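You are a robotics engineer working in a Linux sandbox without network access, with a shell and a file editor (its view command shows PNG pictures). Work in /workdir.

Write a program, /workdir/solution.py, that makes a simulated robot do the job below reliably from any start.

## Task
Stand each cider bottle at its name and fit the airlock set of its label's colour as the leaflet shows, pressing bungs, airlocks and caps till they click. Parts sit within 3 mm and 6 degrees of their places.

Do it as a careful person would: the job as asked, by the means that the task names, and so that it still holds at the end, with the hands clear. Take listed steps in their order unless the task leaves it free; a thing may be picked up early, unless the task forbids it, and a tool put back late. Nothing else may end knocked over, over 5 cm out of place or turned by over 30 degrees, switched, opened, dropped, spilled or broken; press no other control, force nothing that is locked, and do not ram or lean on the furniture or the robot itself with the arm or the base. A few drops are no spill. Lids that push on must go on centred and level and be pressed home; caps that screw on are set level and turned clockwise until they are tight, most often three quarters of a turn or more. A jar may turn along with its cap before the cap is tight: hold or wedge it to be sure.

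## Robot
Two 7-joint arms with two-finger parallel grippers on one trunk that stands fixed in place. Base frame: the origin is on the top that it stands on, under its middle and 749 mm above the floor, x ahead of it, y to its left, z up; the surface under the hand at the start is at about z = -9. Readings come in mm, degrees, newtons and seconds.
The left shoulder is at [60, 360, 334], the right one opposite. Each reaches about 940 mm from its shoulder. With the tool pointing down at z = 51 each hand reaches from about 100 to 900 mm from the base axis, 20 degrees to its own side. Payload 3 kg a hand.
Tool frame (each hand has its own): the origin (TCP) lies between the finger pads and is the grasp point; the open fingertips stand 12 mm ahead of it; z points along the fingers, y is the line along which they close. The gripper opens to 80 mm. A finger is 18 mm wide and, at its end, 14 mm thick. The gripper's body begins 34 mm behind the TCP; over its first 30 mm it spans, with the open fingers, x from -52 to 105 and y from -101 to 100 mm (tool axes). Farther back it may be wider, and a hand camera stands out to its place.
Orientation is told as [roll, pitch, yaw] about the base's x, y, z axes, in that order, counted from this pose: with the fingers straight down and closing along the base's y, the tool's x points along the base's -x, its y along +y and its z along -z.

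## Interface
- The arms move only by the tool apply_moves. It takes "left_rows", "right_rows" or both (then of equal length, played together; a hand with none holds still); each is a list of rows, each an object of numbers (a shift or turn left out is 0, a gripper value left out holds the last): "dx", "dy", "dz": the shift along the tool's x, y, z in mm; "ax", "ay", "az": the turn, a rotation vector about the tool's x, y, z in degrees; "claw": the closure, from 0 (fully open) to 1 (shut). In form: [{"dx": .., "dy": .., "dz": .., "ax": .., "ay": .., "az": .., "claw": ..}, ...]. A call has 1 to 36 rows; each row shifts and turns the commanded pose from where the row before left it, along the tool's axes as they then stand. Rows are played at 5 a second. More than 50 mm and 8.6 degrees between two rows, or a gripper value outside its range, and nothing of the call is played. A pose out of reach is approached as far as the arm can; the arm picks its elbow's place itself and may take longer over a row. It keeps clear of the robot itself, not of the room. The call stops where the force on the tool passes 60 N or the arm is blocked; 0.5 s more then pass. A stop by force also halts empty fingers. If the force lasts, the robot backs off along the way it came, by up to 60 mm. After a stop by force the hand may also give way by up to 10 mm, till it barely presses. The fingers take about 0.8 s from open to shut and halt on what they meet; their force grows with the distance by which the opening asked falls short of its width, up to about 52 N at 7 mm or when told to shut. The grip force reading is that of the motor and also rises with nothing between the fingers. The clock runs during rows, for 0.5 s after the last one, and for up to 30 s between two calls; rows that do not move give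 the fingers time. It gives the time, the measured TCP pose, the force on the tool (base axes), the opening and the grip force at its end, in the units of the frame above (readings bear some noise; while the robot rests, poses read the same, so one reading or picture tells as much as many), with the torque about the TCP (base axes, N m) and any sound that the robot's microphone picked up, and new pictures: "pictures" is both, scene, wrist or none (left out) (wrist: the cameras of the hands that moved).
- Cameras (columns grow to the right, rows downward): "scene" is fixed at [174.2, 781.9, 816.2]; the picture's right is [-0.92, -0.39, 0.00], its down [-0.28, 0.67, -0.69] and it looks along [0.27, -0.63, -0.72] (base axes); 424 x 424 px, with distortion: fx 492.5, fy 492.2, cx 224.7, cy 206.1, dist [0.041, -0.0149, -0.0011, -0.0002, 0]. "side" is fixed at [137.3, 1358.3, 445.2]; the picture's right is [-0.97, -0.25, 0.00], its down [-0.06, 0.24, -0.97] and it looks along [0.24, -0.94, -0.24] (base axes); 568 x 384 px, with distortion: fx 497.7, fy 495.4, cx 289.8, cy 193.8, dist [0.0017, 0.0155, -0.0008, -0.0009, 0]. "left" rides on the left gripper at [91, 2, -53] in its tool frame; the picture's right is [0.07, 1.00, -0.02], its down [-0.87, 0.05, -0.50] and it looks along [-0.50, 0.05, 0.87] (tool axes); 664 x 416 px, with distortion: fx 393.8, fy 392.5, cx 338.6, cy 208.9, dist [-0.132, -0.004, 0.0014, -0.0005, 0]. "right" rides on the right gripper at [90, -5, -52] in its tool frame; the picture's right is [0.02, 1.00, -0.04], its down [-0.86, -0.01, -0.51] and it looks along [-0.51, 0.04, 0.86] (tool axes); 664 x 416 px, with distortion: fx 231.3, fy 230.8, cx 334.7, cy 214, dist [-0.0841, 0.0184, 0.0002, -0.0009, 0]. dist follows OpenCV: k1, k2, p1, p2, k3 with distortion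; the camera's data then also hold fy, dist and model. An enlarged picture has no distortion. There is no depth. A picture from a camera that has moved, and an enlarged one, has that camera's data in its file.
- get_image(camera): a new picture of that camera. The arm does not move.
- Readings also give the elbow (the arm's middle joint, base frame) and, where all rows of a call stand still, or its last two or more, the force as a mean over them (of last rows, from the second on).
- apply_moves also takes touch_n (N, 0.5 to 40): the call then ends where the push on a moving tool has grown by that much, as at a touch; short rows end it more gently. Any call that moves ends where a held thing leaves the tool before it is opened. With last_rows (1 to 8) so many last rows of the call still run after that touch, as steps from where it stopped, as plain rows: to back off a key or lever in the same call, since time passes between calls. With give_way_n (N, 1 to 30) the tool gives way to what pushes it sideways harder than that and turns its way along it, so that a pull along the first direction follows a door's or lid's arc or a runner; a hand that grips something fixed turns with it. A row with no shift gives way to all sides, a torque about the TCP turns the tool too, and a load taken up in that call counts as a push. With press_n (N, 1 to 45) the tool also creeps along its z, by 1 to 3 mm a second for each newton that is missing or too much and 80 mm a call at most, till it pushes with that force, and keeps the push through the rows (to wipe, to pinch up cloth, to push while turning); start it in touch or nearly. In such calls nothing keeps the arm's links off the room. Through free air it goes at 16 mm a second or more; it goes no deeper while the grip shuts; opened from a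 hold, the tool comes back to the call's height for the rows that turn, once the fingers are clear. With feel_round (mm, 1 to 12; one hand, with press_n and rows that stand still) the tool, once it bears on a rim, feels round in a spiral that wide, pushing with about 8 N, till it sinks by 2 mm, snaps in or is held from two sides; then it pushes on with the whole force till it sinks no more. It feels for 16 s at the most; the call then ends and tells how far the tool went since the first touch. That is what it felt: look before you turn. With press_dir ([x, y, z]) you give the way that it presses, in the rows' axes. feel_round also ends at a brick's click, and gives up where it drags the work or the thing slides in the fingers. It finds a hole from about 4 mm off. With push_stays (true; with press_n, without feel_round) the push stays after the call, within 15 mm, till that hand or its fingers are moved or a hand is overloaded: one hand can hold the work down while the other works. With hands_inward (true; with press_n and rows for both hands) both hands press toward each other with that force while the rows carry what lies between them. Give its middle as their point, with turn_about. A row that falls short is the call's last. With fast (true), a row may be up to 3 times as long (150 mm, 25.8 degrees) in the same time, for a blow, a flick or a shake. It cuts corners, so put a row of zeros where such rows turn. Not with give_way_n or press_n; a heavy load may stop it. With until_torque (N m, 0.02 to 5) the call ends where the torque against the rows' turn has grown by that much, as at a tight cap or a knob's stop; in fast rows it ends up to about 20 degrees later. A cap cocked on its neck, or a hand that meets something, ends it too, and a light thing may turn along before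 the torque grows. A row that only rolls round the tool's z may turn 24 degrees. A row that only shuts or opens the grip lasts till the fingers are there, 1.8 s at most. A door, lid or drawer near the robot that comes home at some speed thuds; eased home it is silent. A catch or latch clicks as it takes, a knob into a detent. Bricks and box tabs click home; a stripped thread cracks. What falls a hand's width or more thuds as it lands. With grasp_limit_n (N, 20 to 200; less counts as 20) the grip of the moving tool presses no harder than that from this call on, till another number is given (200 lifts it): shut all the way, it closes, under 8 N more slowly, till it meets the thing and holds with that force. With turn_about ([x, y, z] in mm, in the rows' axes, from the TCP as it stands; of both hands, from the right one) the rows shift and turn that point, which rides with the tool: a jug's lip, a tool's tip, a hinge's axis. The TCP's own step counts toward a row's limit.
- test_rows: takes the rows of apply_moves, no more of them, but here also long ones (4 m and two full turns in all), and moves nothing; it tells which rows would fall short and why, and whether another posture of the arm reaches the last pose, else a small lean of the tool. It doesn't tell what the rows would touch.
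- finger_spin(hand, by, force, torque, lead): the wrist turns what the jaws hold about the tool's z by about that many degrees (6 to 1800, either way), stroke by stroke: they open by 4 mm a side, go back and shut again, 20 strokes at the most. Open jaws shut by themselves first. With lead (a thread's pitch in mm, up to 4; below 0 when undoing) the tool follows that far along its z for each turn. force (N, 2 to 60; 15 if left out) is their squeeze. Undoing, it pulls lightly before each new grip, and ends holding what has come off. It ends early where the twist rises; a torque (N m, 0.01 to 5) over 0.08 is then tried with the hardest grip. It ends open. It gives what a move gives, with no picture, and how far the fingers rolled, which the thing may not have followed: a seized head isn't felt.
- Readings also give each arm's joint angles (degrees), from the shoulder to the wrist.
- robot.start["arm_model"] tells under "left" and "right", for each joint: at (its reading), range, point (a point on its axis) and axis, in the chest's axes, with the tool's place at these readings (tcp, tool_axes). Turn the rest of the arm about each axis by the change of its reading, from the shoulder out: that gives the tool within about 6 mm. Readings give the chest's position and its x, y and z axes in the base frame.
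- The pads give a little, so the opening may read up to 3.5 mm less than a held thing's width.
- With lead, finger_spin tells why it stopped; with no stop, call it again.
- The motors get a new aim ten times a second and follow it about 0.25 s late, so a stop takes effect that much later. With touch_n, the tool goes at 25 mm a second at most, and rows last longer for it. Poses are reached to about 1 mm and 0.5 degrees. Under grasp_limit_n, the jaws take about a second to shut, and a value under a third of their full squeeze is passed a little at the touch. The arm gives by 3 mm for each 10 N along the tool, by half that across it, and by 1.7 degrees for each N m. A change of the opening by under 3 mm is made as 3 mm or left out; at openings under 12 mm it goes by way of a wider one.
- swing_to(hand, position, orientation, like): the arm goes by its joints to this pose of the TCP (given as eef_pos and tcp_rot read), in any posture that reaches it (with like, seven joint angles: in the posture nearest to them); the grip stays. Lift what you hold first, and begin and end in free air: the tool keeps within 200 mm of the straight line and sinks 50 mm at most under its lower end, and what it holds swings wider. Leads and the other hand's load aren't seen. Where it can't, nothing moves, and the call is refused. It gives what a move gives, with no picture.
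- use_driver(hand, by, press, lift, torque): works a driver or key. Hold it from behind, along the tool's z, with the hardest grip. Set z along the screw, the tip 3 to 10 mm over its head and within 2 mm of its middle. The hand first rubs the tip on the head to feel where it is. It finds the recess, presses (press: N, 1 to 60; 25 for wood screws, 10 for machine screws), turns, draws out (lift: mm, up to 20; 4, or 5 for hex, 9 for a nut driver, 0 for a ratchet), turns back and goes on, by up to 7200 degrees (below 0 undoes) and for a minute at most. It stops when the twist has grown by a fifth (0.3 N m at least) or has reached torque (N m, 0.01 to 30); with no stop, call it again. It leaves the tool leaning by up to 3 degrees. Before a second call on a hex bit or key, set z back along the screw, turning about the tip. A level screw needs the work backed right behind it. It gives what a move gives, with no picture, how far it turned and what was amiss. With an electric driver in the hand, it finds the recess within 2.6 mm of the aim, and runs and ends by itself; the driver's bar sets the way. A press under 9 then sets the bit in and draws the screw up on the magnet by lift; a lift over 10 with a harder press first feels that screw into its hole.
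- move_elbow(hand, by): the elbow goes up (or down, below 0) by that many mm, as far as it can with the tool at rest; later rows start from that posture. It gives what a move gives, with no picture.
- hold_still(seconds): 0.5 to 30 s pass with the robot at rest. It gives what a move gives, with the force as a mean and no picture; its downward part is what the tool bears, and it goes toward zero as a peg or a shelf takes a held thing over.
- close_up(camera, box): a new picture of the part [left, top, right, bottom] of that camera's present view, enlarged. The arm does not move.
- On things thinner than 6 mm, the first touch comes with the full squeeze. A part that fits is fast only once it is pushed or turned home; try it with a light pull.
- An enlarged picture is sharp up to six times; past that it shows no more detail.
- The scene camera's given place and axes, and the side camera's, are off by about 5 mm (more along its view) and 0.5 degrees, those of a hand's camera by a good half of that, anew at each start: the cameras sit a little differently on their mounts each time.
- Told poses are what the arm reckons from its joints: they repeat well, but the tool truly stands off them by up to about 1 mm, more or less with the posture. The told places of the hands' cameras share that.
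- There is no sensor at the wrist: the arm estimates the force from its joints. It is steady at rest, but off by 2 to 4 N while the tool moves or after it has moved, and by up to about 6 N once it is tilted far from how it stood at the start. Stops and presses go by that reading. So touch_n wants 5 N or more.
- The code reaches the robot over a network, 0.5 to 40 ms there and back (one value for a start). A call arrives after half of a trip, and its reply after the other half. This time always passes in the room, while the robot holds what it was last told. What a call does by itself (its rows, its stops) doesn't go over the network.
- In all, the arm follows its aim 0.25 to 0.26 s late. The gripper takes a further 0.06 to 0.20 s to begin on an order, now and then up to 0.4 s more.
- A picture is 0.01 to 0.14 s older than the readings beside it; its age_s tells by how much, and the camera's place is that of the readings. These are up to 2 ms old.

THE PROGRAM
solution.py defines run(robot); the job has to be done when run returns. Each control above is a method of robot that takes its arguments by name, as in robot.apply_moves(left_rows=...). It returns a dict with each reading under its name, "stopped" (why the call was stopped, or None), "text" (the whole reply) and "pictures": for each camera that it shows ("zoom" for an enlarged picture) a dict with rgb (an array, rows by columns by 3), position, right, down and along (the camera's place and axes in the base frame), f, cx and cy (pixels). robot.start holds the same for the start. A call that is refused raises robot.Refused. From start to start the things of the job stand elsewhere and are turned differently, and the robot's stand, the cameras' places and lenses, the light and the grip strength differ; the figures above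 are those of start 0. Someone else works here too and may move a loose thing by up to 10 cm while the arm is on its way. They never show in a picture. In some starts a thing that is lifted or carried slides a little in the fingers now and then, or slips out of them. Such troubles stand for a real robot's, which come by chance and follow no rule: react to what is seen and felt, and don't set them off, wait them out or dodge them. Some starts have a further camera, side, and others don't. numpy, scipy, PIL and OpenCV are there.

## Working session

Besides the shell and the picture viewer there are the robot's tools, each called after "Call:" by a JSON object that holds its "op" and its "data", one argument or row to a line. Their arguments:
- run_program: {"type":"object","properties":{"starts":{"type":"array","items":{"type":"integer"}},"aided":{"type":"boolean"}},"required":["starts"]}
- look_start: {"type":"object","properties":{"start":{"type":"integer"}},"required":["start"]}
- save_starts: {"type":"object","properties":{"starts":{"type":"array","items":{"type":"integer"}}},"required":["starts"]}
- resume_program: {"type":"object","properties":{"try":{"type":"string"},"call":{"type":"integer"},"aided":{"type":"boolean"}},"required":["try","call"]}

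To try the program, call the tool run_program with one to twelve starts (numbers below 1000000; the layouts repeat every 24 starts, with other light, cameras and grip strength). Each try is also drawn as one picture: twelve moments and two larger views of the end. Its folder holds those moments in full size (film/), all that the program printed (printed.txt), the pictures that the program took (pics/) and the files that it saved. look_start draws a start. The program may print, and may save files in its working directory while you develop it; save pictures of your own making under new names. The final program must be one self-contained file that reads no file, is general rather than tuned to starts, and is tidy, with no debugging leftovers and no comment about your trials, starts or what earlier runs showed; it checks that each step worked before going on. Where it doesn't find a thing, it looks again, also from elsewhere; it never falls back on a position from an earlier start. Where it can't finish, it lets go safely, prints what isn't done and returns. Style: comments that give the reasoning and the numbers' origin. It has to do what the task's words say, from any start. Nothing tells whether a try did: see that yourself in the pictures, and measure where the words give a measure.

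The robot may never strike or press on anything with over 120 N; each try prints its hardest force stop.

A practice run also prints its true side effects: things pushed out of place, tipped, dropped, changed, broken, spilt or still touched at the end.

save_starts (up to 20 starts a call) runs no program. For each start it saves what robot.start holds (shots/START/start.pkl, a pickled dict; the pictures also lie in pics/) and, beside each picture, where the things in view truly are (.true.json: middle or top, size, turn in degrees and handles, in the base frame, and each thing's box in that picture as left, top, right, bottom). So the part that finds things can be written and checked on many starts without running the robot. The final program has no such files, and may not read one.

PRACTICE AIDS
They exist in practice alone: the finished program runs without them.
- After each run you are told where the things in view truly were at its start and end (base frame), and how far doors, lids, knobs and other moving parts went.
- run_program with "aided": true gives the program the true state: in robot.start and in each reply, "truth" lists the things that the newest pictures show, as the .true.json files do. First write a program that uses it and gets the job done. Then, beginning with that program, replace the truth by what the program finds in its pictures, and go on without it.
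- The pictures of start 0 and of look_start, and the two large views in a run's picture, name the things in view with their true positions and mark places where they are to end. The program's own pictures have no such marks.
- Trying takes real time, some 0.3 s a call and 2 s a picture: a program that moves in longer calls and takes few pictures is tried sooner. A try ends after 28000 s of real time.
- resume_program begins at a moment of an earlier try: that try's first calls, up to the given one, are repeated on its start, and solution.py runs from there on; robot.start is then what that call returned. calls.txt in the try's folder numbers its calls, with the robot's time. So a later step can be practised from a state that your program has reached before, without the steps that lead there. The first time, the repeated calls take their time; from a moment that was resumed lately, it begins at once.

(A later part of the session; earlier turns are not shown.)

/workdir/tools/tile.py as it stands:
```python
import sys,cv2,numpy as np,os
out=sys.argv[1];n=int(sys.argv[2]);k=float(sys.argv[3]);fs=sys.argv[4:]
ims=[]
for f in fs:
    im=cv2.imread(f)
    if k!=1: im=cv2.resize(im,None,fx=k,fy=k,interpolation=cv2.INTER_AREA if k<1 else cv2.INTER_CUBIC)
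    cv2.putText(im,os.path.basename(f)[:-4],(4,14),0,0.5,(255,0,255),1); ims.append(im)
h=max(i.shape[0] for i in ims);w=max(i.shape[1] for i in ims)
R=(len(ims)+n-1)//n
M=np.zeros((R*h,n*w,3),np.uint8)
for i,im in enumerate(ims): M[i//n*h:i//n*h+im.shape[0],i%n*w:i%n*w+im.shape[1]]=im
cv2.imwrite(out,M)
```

View /workdir/view/a.png

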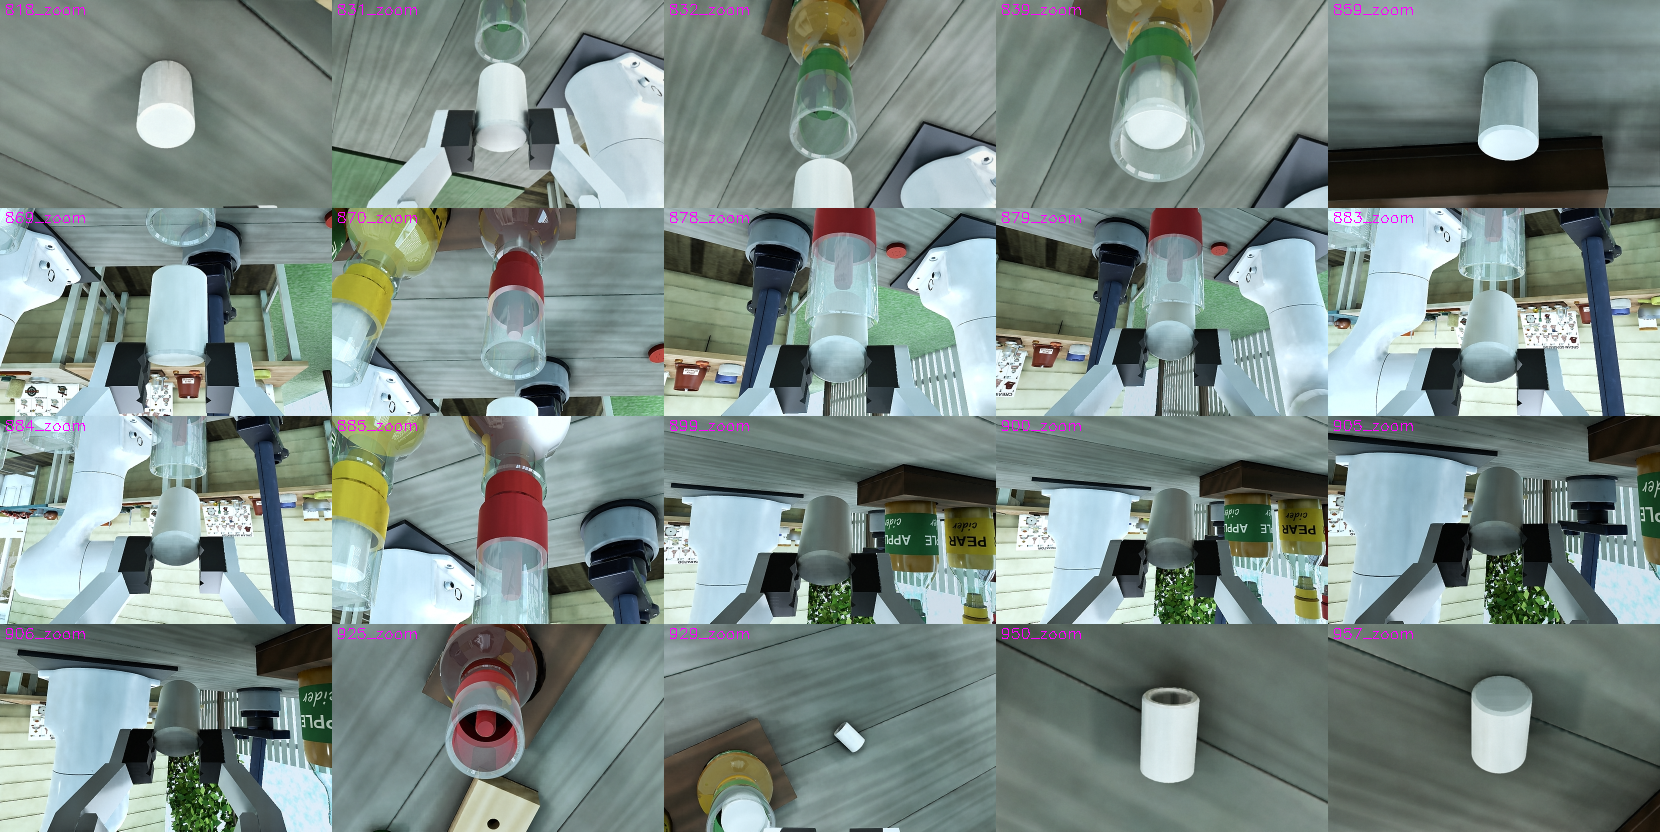

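```bash
cd /workdir && cat src/60_hand.py src/45_room.py
```

```text
# ---------------------------------------------------------------------------------------------
# Moving a hand
# ---------------------------------------------------------------------------------------------

ROW_KEYS = ("dx", "dy", "dz", "ax", "ay", "az")


class Hand:
    """One hand with its arm and camera: readings, clearances, and moves that keep clear."""

    def __init__(self, name, robot, room):
        self.name, self.robot, self.room = name, robot, room
        self.arm = Arm(robot.start["arm_model"][name], np.array(robot.start["chest position"]))
        self.side = np.sign(self.arm.points[0, 1])
        self.other = None
        self.fence = Cylinder(self.arm.points[0] * (1, 1, 0), UP, 106, 290)  # the robot halts the other hand here
        self.load = None  # the part in the fingers, in the tool's frame
        self.heard = ""
        self.letdowns = []  # tool poses from which something did not work
        self.random = np.random.default_rng(0)
        self.read(robot.start)
        self.came_from = self.posture
        self.told_camera = Picture.of(robot.start["pictures"][name]).carried(-self.axes.T @ self.place, self.axes.T)
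        self.camera_error = np.zeros(6)
        # It waits high up on its own side, out of the other arm's way and view.
        outward = turn(UP, 60 * self.side)
        place, axes = self.arm.points[0] + outward @ (420, 0, 130), outward @ FINGERS_DOWN
        postures = self.arm.solve(place[None], axes[None])[1]
        self.parked = postures[self.arm.awkwardness(postures).argmin()]

    def read(self, reply):
        self.place = np.array(reply[self.name + "_eef_pos"], float)
        self.axes = Rotation.from_euler("xyz", reply[self.name + "_tcp_rot"], degrees=True).as_matrix() @ FINGERS_DOWN
        self.posture = np.array(reply[self.name + "_joint angles"], float)
        self.force = np.array(reply[self.name + "_force"], float)
        self.opening = reply[self.name + "_width"]

    def call(self, control, **arguments):
        reply = getattr(self.robot, control)(**arguments)
        if self.name + "_eef_pos" in reply:
            self.read(reply)
            self.other.read(reply)
        self.heard += str(reply.get("heard") or "")
        if self.load and self.opening < min(grip_width(self.load) / 2, self.load.radius):
            part = self.room.held
            part.foot, part.state, self.load = self.loads[0].foot, "missing", None
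            raise Trouble(f"the {part} is not in the fingers")
        return reply

    @property
    def loads(self):
        """The part in the fingers, if any, in the base frame."""
        return [self.load.carried(self.place, self.axes)] if self.load else []

    # ----- seeing

    @property
    def camera(self):
        """The calibrated camera in the tool's frame."""
        return self.told_camera.corrected(self.camera_error)

    def body(self, posture=None):
        """Centres and radii of the spheres of hand and arm, as they stand or in the given posture."""
        (place,), (axes,), (links,) = self.arm.forward(np.array([self.posture if posture is None else posture]))
        centres, radii = hand_spheres(self.opening)
        return np.vstack([place + centres @ axes.T, links]), np.concatenate([radii, self.arm.radii])

    def look(self, points=None):
        """A picture from this hand's camera: whole, or enlarged round the given points."""
        if points is None:
            data = self.call("get_image", camera=self.name)["pictures"][self.name]
        else:
            camera = self.camera.carried(self.place, self.axes)
            pixels = camera.project(points)
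            low, high = np.maximum(pixels.min(0), 0), np.minimum(pixels.max(0), camera.size)
            if (high - low < 8).any():
                raise Trouble("the place is out of the camera's view")
            half = np.maximum(high - low, camera.size / 6) / 2  # sharp up to six times
            middle = np.clip((low + high) / 2, half, camera.size - half)
            box = [int(v) for v in np.concatenate([middle - half, middle + half]).round()]
            data = self.call("close_up", camera=self.name, box=box)["pictures"]["zoom"]
        picture = Picture.of(data).corrected(self.camera_error)
        within = np.inf if points is None else np.linalg.norm(points - picture.position, axis=1).max()
        hidden = picture.cover(*self.body(), within) | picture.cover(*self.other.body(), within)
        return replace(picture, hidden=hidden, hand=int(self.name == "right"))

    def viewpoints(self, target, eyes, rolls):
        """Tool poses that aim the camera at the target from each eye, at each roll about its axis."""
        frames = np.array([frame_along(unit(target - eye)) for eye in eyes])
        axes = (frames[:, None] @ turn(UP, np.asarray(rolls, float)) @ self.camera.axes.T).reshape(-1, 3, 3)
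        return np.repeat(eyes, len(rolls), 0) - axes @ self.camera.position, axes

    # ----- clearances

    def spheres(self, places, axes):
        """For each tool pose, the centres of the spheres of hand and load; and their radii."""
        centres, radii = hand_spheres(self.opening)
        if self.load:
            centres, radii = (np.concatenate(pair) for pair in zip((centres, radii), self.load.spheres()))
        return places[:, None] + centres @ inverse(axes), radii

    def arm_gaps(self, postures, other_posture=None):
        """For each posture, the links' distance from the room and the whole arm's from the robot."""
        places, axes, links = self.arm.forward(postures)
        moving = self.arm.carriers >= 2
        gap = self.room.gaps(links[:, moving], self.arm.radii[moving]).min(1)
        gap = np.minimum(gap, (links[..., 2] - self.arm.radii).min(1) - self.room.table)
        centres, radii = HAND_BODY[26:, :3], HAND_BODY[26:, 3] + 8
        centres, radii = np.vstack([centres, [(0, -35, -15), (0, 35, -15)]]), np.append(radii, (38, 38))
        hand = places[:, None] + centres @ inverse(axes)
        whole, radii = np.concatenate([links, hand], 1), np.append(self.arm.radii, radii)
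        upper, lower = slice(0, 5), slice(12, None)  # shoulder and upper arm; wrist and hand
        to_own = np.linalg.norm(whole[:, lower, None] - whole[:, None, upper], axis=-1)
        gap = np.minimum(gap, (to_own - radii[lower, None] - radii[upper]).min((1, 2)))
        others, other_radii = self.other.body(other_posture)
        to_other = (cdist(whole.reshape(-1, 3), others[46:]) - other_radii[46:] - 25).min(1).reshape(whole.shape[:2])
        return np.minimum(gap, (to_other - radii).min(1))

    def travel_gaps(self, postures):
        """For each posture, the least distance of arm, hand and load from anything."""
        places, axes, _ = self.arm.forward(postures)
        spheres, radii = self.spheres(places, axes)
        gap = np.minimum(self.room.gaps(spheres, radii), spheres[..., 2] - radii - self.room.table).min(1)
        if self.load and self.load.kind == "bottle":  # it is open: never tip it much further than it is
            gap[angle_between(axes @ self.load.axis, UP) > 14 + angle_between(self.loads[0].axis, UP)] = -FAR
        return np.minimum(gap, self.arm_gaps(postures))

    def reach(self, places, axes):
        """For each tool pose, the easiest clear posture and its cost (infinite where there is none)."""
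        best, costs = np.tile(self.posture, (len(places), 1)), np.full(len(places), np.inf)
        pose, postures = self.arm.solve(places, axes)
        cost = self.arm.awkwardness(postures)
        # Clearances are the slow part: find them only for every third of each pose's easiest postures.
        order = np.lexsort((cost, pose))
        rank = np.arange(len(order)) - np.searchsorted(pose[order], pose[order])
        order = order[(rank % 3 == 0) & (rank < 15)]
        if len(order):
            pose, postures, gap = pose[order], postures[order], self.arm_gaps(postures[order], self.other.parked)
            cost = np.where(gap > 10, cost[order] + 2 * np.exp((10 - gap.clip(10)) / 8), np.inf)
            order = np.argsort(-cost)
            best[pose[order]], costs[pose[order]] = postures[order], cost[order]
        return best, costs

    # ----- long moves, by the joints

    def route(self, goal):
        """Postures that lead to the goal on straight lines in the joints, clear of everything."""
        start = self.posture
        ends = np.array([start, goal])
        end_gaps = self.travel_gaps(ends)
        if end_gaps[1] < -5:
            raise Trouble("there is no room where the arm is to go")

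        def passable(a, b, margin):
            steps = int(np.abs((b - a) * (1, 1, 1, 1, 0.5, 0.5, 0.3)).sum() / 2.5) + 3
            line = np.linspace(a, b, steps)
            # The margin all the way or, near an end that has less room, that and more with every degree.
            margins = np.minimum(margin, (end_gaps - 2.5 + 0.15 * cdist(line, ends)).min(1))
            return all((self.travel_gaps(line[some]) >= margins[some]).all()
                       for some in (slice(steps // 2 % 6, None, 6), slice(None)))

        def length(*postures):
            return np.linalg.norm(np.diff(postures, axis=0), axis=1).sum()

        if passable(start, goal, 20):
            return [goal]
        from_start, to_goal = [], []
        for margin, (spread, aside) in product((20, 9), ((0, 0), (12, 0), (0, 150), (25, 0), (45, 0))):
            # Ways lead over things: try raised points of the direct line, then ever wilder ones.
            # From under something they lead sideways, near one of the ends.
            vias = start + self.random.normal(0.5, 2 if aside else 0.4, (60, 1)).clip(0, 1) * (goal - start)
            vias += self.random.normal(0, spread, vias.shape)
            places, axes, _ = self.arm.forward(vias)
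            places += self.random.uniform((-aside, -aside, 30), (aside, aside, 280 - aside), places.shape)
            if self.load and self.load.kind == "bottle":
                axes = shortest_turn(axes @ self.load.axis, UP) @ axes
            vias = self.arm.follow(vias, places, axes, rounds=6)
            vias = vias[self.arm.allowed(vias, 5) & (vias[:, 3] > 45) & (self.travel_gaps(vias) > 20)]
            for via in sorted(vias, key=lambda via: length(start, via, goal))[:25]:
                first, second = passable(start, via, margin), passable(via, goal, margin)
                if first and second:
                    return [via, goal]
                from_start += [via] * first
                to_goal += [via] * second
            pairs = sorted(((a, b) for a in from_start for b in to_goal), key=lambda ab: length(start, *ab, goal))
            for a, b in pairs[:40]:
                if passable(a, b, margin):
                    return [a, b, goal]
        if passable(start, self.came_from, 3):  # out of a tight spot by the way that led into it
            for rest in [[goal]] + [[via, goal] for via in to_goal[:40]]:
                if passable(self.came_from, rest[0], 9):
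                    return [self.came_from] + rest
        raise Trouble("there is no clear way for the arm")

    def swing(self, goal):
        for posture in self.route(goal):
            self.came_from = self.posture
            line = np.linspace(self.posture, posture, 80)
            places, axes, _ = self.arm.forward(line)
            spheres, radii = self.spheres(places, axes)
            steps = np.linalg.norm(np.diff(spheres, axis=0), axis=-1).max(1)
            heights = spheres[..., 2] - radii - self.room.table
            room = np.minimum(self.room.gaps(spheres, radii + 80) + 80, heights).min(1)  # told up to FAR + 80
            at = 0
            while at < len(steps):
                # swing_to does not keep to a given line, so no leg is much longer than the room round it is wide.
                longest = np.maximum(2.5 * np.minimum.accumulate(room[at:])[1:], 70)
                at += max(np.sum(np.cumsum(steps[at:]) < longest), 1)
                if not self.swing_to(line[at], places[at], axes[at]):  # it refuses some poses near the robot
                    self.move(places[at], axes[at])
                if np.linalg.norm(self.place - places[at]) > 8:
                    raise Trouble("the arm did not get where it was sent")

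    def swing_to(self, posture, place, axes):
        orientation = Rotation.from_matrix(axes @ FINGERS_DOWN).as_euler("xyz", degrees=True)
        try:
            self.call("swing_to", hand=self.name, position=place.tolist(), orientation=orientation.tolist(),
                      like=posture.tolist())
        except self.robot.Refused:
            return False
        return True

    def go(self, places, axes, extra=0.0):
        """Swing to the best of these tool poses that is clear and within reach; give its number."""
        postures, costs = self.reach(places, axes)
        costs = costs + extra + np.abs(postures - self.posture).max(1) / 200
        for i in np.argsort(costs)[:np.isfinite(costs).sum()]:
            if self.travel_gaps(postures[i][None])[0] > 15:
                self.swing(postures[i])
                return i
        raise Trouble("no such pose is clear and within reach")

    @property
    def is_parked(self):
        return np.abs(self.posture - self.parked).max() < 10

    def park(self):
        if not self.is_parked:
            self.swing(self.parked)

    # ----- short moves, by rows

    def rows_to(self, place, axes, step):
        rotation = to_rotvec(self.axes.T @ axes)
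        count = int(min(34, max(np.linalg.norm(place - self.place) / step, np.linalg.norm(rotation) / 8) + 1))
        frames = self.axes @ from_rotvec(np.arange(count)[:, None] * rotation / count)
        shifts = inverse(frames) @ (place - self.place) / count
        return [dict(zip(ROW_KEYS, np.append(shift, rotation / count).tolist())) for shift in shifts]

    def play(self, rows, **options):
        return self.call("apply_moves", **{self.name + "_rows": rows}, **options)

    def move(self, place, axes=None, step=20.0, **options):
        """A straight move of the TCP; gives the reason if it was stopped."""
        return self.play(self.rows_to(place, self.axes if axes is None else axes, step), **options)["stopped"]

    def rise(self, by, way=UP):
        """Up along the way. After a push the commanded pose lies deeper than the hand, which takes a second move."""
        goal = self.place + by * way / way[2]
        for _ in range(2):
            if goal[2] - self.place[2] > 3:
                self.move(goal, step=12)

    def press(self):
        """From a touch, push down in steps until something clicks, then ease off; gives whether it clicked.

        The arm gives, so 3 mm add some 6 N. Push fits take up to 42 N, and the reading may be 6 N off.
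        """
        touched, unloaded = self.place[2], self.force
        for _ in range(16):
            if "snap" in self.heard or self.force[2] > 50 or self.place[2] < touched - 8:
                break
            aside = 0.1 * (self.force - unloaded) * (1, 1, 0)  # a slanted hand drifts under load: yield to that
            self.move(self.place + aside - (3 if self.force[2] < 30 else 2) * UP, step=5)
        for _ in range(8):
            if self.force[2] > 10:
                self.move(self.place + 0.3 * (self.force[2] - 4) * UP, step=5)
        return "snap" in self.heard

    def rest(self):
        """Let the arm settle: a picture is up to 0.14 s older than the pose that comes with it."""
        self.call("hold_still", seconds=0.5)

    def open(self, width):
        self.play([{"claw": float(np.clip(1 - width / FULL_OPENING, 0, 1))}])


# ---------------------------------------------------------------------------------------------
# The room: what the arms have to keep clear of
# ---------------------------------------------------------------------------------------------

WORKPLACE = np.array([(-60.0, -780), (860, 780)])  # the corners of what the hands can reach of the table


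def depth_map(first, second):
    """Stereo from two pictures a sidestep apart: a rectified picture and its points (NaN if unmatched)."""
    step = second.position - first.position
    down = unit(np.cross(first.axes[:, 2], step))
    axes = np.column_stack([unit(step), down, np.cross(unit(step), down)])
    # With a 50 mm step and this focal length, disparities of 8 to 120 pixels span 1500 to 100 mm.
    focal, least, count = 240, 8, 112
    columns, rows = np.meshgrid(np.arange(-300 - count, 300), np.arange(-300, 300))
    rays = np.stack([columns, rows, np.full(rows.shape, focal)], -1) @ axes.T
    images, valid = [], []
    for picture in (first, second):
        pixels = picture.project(picture.position + rays)
        shown = picture.shows(pixels).astype(np.uint8)
        images.append(sample(cv2.GaussianBlur(picture.rgb, (0, 0), 0.7), pixels) * shown[..., None])
        valid.append(cv2.erode(shown, np.ones((9, 9))) > 0)
    # The smoothness weights are those that OpenCV recommends for colour and a 5 pixel window.
    matcher = cv2.StereoSGBM_create(least, count, 5, P1=600, P2=2400, disp12MaxDiff=1, uniquenessRatio=15,
                                    speckleWindowSize=150, speckleRange=1, mode=cv2.STEREO_SGBM_MODE_HH)
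    disparity = np.maximum(matcher.compute(*images) / 16, 1)
    partner = (np.arange(columns.shape[1]) - disparity).round().astype(int).clip(0)
    matched = (disparity > least + 1) & valid[0] & np.take_along_axis(valid[1], partner, 1)
    points = first.position + rays * np.where(matched, np.linalg.norm(step) / disparity, np.nan)[..., None]
    centre = -np.array([columns[0, 0], rows[0, 0]])
    return Picture(images[0], first.position, axes, np.full(2, focal), centre, np.zeros(5)), points.astype(np.float32)


def agreed_points(maps):
    """The points of several depth maps, less those that more of the others see through than confirm."""
    points = np.vstack([cloud[::2, ::2].reshape(-1, 3) for _, cloud in maps])
    points = points[(points > Room.LOW - 60 * UP).all(1) & (points < Room.HIGH).all(1)]
    votes = np.zeros(len(points))
    for picture, cloud in maps:
        pixels, depth = picture.project(points), picture.depth(points)
        seen = picture.shows(pixels) & (depth > 100)
        columns, rows = pixels[seen].round().astype(int).T
        beyond = picture.depth(cloud[rows, columns]) / depth[seen] - 1
        votes[seen] += 1.0 * (np.abs(beyond) < 0.04) - (beyond > 0.06)  # a pixel of disparity is 4 %
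    return points[votes >= 1]


class Room:
    """The table's height, the job's things as solids, and everything else as a grid of distances."""

    LOW, HIGH, CELL = np.array([-200.0, -1000, 0]), np.array([1100.0, 1000, 700]), 10.0

    def __init__(self):
        self.table = 5.0  # until it is measured: the stated -9, and the robot may stand 1 cm lower
        self.parts, self.caddy, self.rack = [], None, None
        self.stand = stand_solids()
        # Until it has been seen, nothing is trusted below the height at which the hands begin.
        self.unseen = [Box(np.array([750.0, 0, 0]), np.eye(3), np.array([400.0, 1000, 370])),
                       Box(np.array([0.0, 0, 0]), np.eye(3), np.array([400.0, 1000, 250]))]
        self.relief = self.tabletop = self.clutter = None
        self.trim = 0  # how much is taken off the clutter, which stereo makes 10 to 20 mm too fat

    @property
    def things(self):
        resting = [part for part in self.parts if part.state in ("loose", "fitted")]
        return resting + [block for block in (self.caddy, self.rack) if block]

    @property
    def held(self):
        return next((part for part in self.parts if part.state == "held"), None)

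    def in_place_of(self, pose):
        """The parts that are thought to be where this one would be; places are good to 4 mm."""
        return [part for part in self.parts if part in self.things and gaps(part.solids(), *pose.spheres()).min() < -4]

    def is_vacant(self, pose, shoving=False):
        """Whether a part can be there. One that is shoving, as a falling bottle is, pushes small parts aside."""
        return all((shoving or pose.kind == "bottle") and part.kind != "bottle" and part.state == "loose"
                   and np.linalg.norm(part.core - pose.core) > 8 for part in self.in_place_of(pose))

    def on_rack(self, holes, depth=0.0):
        return [self.rack.at((hole * RACK_PITCH, 0, -depth)) for hole in holes if self.rack]

    def map_table(self, points):
        """The table's height, the mean height of the low things on it, and how far it extends."""
        self.table = np.median(points[np.abs(points[:, 2]) < 40, 2])
        points = points[points[:, 2] < 100]
        edges = [np.arange(low - 2.5, high + 5, 5) for low, high in WORKPLACE.T]
        counts = np.histogram2d(*points[:, :2].T, edges)[0]
        sums = np.histogram2d(*points[:, :2].T, edges, weights=points[:, 2] - self.table)[0]
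        self.relief = sums / np.where(counts, counts, np.nan)
        bare = ndimage.uniform_filter(1.0 * (np.abs(self.relief) < 15), 7) > 0.4
        self.tabletop = ndimage.grey_closing(bare, 25)  # closes over things up to 125 mm wide

    def on_table(self, places):
        cells = np.moveaxis((places[..., :2] - WORKPLACE[0]) / 5, -1, 0)
        return ndimage.map_coordinates(self.tabletop, cells, order=0)

    def map_clutter(self, points):
        """Take the points that belong to no known thing as the tops of obstacles."""
        known = self.stand + [solid for thing in self.things for solid in thing.solids()]
        points = points[points[:, 2] > self.table + 25]  # the table's own points scatter by up to 20 mm
        points = points[gaps(known, points, 0.0) > 25]
        edges = [np.arange(low, high + 1, self.CELL) for low, high in zip(self.LOW, self.HIGH)]
        patches, _ = ndimage.label(np.histogramdd(points, edges)[0] > 0, np.ones((3, 3, 3)))
        # Mismatches make small patches, or flat ones in the lowest 60 mm.
        real = (np.bincount(patches.ravel()) >= 40) & np.isin(np.arange(patches.max() + 1), patches[..., 6:])
        tops = real[patches] & (patches > 0)
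        # What is 70 mm wide stands on the table. What is narrower, like a spout, may have room under it.
        wide = ndimage.maximum_filter(ndimage.minimum_filter(ndimage.grey_closing(tops.any(2), 3), 7), 13)
        columns = np.maximum.accumulate(tops[..., ::-1], axis=2)[..., ::-1]
        filled = np.where(wide[..., None], columns, ndimage.maximum_filter1d(tops, 3, origin=-1))
        filled[0, 0, 0] = True  # distances need something to be measured from
        self.clutter = (ndimage.distance_transform_edt(~filled) * self.CELL).astype(np.float32)
        # The cameras see up to about 350 mm. What reaches that far ahead of the robot is a wall, and goes on.
        tall = points[(points[:, 2] > self.table + 330) & (points[:, 0] > 600), :2].astype(np.float32)
        self.unseen = []
        if len(tall) > 200:
            dx, dy, x, y = cv2.fitLine(tall, cv2.DIST_L1, 0, 0.01, 0.01).ravel()
            axes = np.column_stack([(dx, dy, 0), (-dy, dx, 0), UP])
            self.unseen = [Box(np.array([x, y, 0]), axes, np.array([2000.0, 35, 1500]))]

    def gaps(self, centres, radii, skip=()):
        solids = self.stand + self.unseen + [s for thing in self.things if thing not in skip for s in thing.solids()]
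        gap = gaps(solids, centres, radii)
        if self.clutter is not None:
            cells = np.moveaxis((centres - self.LOW) / self.CELL - 0.5, -1, 0)
            distance = ndimage.map_coordinates(self.clutter, cells, order=1, mode="nearest")
            gap = np.minimum(gap, distance + np.minimum(distance, self.trim) - radii)
        return gap
```

```bash
cd /workdir && P=runs/056_start7041/pics; python3 tools/tile.py view/a.png 5 0.5 $(for n in 961 988 1006 1007 1016 1017 1034 1045 1048 1052 1062 1076 1077 1090 1091 1107 1118 1121 1125 1129; do ls $P/${n}_*.png; done); ls $P | grep -E '^(9[6-9][0-9]|100[0-5])_.*png'; sed -n 825,1110p runs/056_start7041/calls.txt | awk '{printf "%s:%s:%s ", $1,$2,substr($4,1,5)}'
```

```text
961_zoom.png
988_zoom.png
825:1004.2:hold_ 826:1004.3:close 827:1004.3:close 828:1004.5:close 829:1006.2:apply 830:1007.2:apply 831:1024.4:apply 832:1025.4:hold_ 833:1026.3:apply 834:1027.7:swing 835:1028.5:swing 836:1029.3:swing 837:1031.1:swing 838:1032.2:swing 839:1033.3:swing 840:1034.3:hold_ 841:1034.3:close 842:1034.4:close 843:1035.6:hold_ 844:1037.2:swing 845:1038.0:swing 846:1039.1:hold_ 847:1039.1:close 848:1039.2:close 849:1041.5:apply 850:1044.0:apply 851:1044.9:apply 852:1046.4:apply 853:1049.2:apply 854:1051.3:swing 855:1052.7:swing 856:1053.9:swing 857:1055.1:swing 858:1056.9:swing 859:1057.7:swing 860:1058.7:hold_ 861:1058.7:get_i 862:1060.3:swing 863:1061.3:hold_ 864:1061.3:get_i 865:1062.7:swing 866:1063.7:hold_ 867:1063.7:close 868:1065.3:swing 869:1066.2:swing 870:1067.2:hold_ 871:1067.2:close 872:1070.6:swing 873:1072.4:swing 874:1074.1:swing 875:1074.9:swing 876:1077.2:swing 877:1078.3:swing 878:1080.0:swing 879:1081.2:swing 880:1082.8:swing 881:1083.7:swing 882:1084.6:swing 883:1085.4:swing 884:1086.3:swing 885:1087.4:swing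 886:1088.3:swing 887:1089.2:swing 888:1090.1:swing 889:1090.8:swing 890:1091.9:hold_ 891:1091.9:close 892:1093.6:swing 893:1094.7:swing 894:1096.4:swing 895:1098.3:swing 896:1099.9:swing 897:1101.0:hold_ 898:1101.0:close 899:1102.7:swing 900:1103.5:swing 901:1104.5:hold_ 902:1104.6:close 903:1108.2:swing 904:1109.2:swing 905:1110.0:swing 906:1111.6:swing 907:1112.6:swing 908:1113.4:swing 909:1114.4:swing 910:1115.3:swing 911:1116.2:swing 912:1117.2:swing 913:1118.8:swing 914:1119.7:swing 915:1120.6:swing 916:1121.5:swing 917:1122.8:swing 918:1124.1:swing 919:1126.1:swing 920:1127.7:swing 921:1128.6:apply 922:1130.1:swing 923:1131.6:swing 924:1132.8:swing 925:1133.5:swing 926:1134.5:hold_ 927:1135.7:apply 928:1136.7:hold_ 929:1136.7:close 930:1138.0:apply 931:1138.7:apply 932:1141.2:apply 933:1143.0:apply 934:1144.5:apply 935:1145.9:swing 936:1147.1:swing 937:1148.2:swing 938:1149.2:swing 939:1150.2:swing 940:1151.2:swing 941:1152.1:swing 942:1153.3:swing 943:1154.4:swing 944:1155.3:swing 945:1156.3:hold_ 946:1156.4:close 947:1156.5:close 948:1158.0:apply 949:1159.7:apply 950:1176.9:apply 951:1177.9:hold_ 952:1179.0:apply 953:1180.1:swing 954:1181.1:swing 955:1182.1:hold_ 956:1182.2:close 957:1182.2:close 958:1183.8:apply 959:1184.9:apply 960:1191.0:apply 961:1192.0:hold_ 962:1193.1:apply 963:1194.7:swing 964:1195.8:swing 965:1196.7:swing 966:1197.9:swing 967:1199.4:swing 968:1200.6:swing 969:1201.9:swing 970:1203.3:swing 971:1204.2:swing 972:1205.2:hold_ 973:1205.2:close 974:1206.6:apply 975:1209.2:apply 976:1210.2:apply 977:1211.7:apply 978:1213.6:apply 979:1215.0:swing 980:1216.7:swing 981:1217.7:swing 982:1218.6:swing 983:1219.6:hold_ 984:1219.7:get_i 985:1221.0:swing 986:1222.0:hold_ 987:1222.0:get_i 988:1223.4:swing 989:1224.2:swing 990:1225.2:hold_ 991:1225.2:close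 992:1226.7:apply 993:1227.6:swing 994:1228.5:swing 995:1229.6:swing 996:1231.3:swing 997:1232.2:swing 998:1233.2:hold_ 999:1235.1:apply 1000:1236.1:hold_ 1001:1236.1:close 1002:1237.4:apply 1003:1238.1:apply 1004:1240.7:apply 1005:1242.4:apply 1006:1243.9:apply 1007:1245.3:swing 1008:1246.9:swing 1009:1248.1:swing 1010:1249.1:swing 1011:1250.2:swing 1012:1251.4:swing 1013:1252.4:swing 1014:1253.4:hold_ 1015:1253.4:close 1016:1253.5:close 1017:1255.0:apply 1018:1256.7:apply 1019:1273.8:apply 1020:1274.9:hold_ 1021:1276.0:apply 1022:1277.1:swing 1023:1278.2:swing 1024:1279.0:swing 1025:1280.2:swing 1026:1281.2:swing 1027:1282.2:hold_ 1028:1282.3:close 1029:1282.3:close 1030:1283.9:apply 1031:1285.6:apply 1032:1302.7:apply 1033:1303.7:hold_ 1034:1304.8:apply 1035:1306.5:swing 1036:1307.6:swing 1037:1308.7:swing 1038:1309.6:swing 1039:1310.9:swing 1040:1312.4:swing 1041:1313.7:swing 1042:1315.0:swing 1043:1316.3:swing 1044:1317.3:hold_ 1045:1317.3:close 1046:1318.7:apply 1047:1321.6:apply 1048:1322.5:apply 1049:1324.0:apply 1050:1326.8:apply 1051:1328.2:swing 1052:1329.9:swing 1053:1330.9:swing 1054:1332.6:swing 1055:1333.7:hold_ 1056:1333.7:get_i 1057:1335.0:swing 1058:1336.0:hold_ 1059:1336.0:get_i 1060:1337.5:swing 1061:1338.2:swing 1062:1339.2:hold_ 1063:1339.2:close 1064:1340.6:swing 1065:1341.6:hold_ 1066:1341.6:close 1067:1342.8:hold_ 1068:1345.0:swing 1069:1346.3:swing 1070:1347.1:swing 1071:1348.1:hold_ 1072:1348.1:close 1073:1350.5:swing 1074:1351.4:swing 1075:1352.4:swing 1076:1353.3:swing 1077:1354.4:swing 1078:1355.5:swing 1079:1356.6:swing 1080:1357.9:swing 1081:1359.2:swing 1082:1360.2:hold_ 1083:1360.2:close 1084:1361.4:swing 1085:1362.7:swing 1086:1363.6:swing 1087:1364.6:hold_ 1088:1364.6:close 1089:1365.8:swing 1090:1367.0:swing 1091:1367.9:swing 1092:1368.8:swing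 1093:1369.7:swing 1094:1370.7:hold_ 1095:1370.8:close 1096:1374.5:swing 1097:1375.7:swing 1098:1376.8:swing 1099:1377.9:swing 1100:1379.2:swing 1101:1380.5:swing 1102:1381.8:swing 1103:1382.8:hold_ 1104:1382.8:close 1105:1386.2:swing 1106:1387.9:swing 1107:1388.9:hold_ 1108:1389.0:close 1109:1393.2:swing 1110:1394.5:swing 
```

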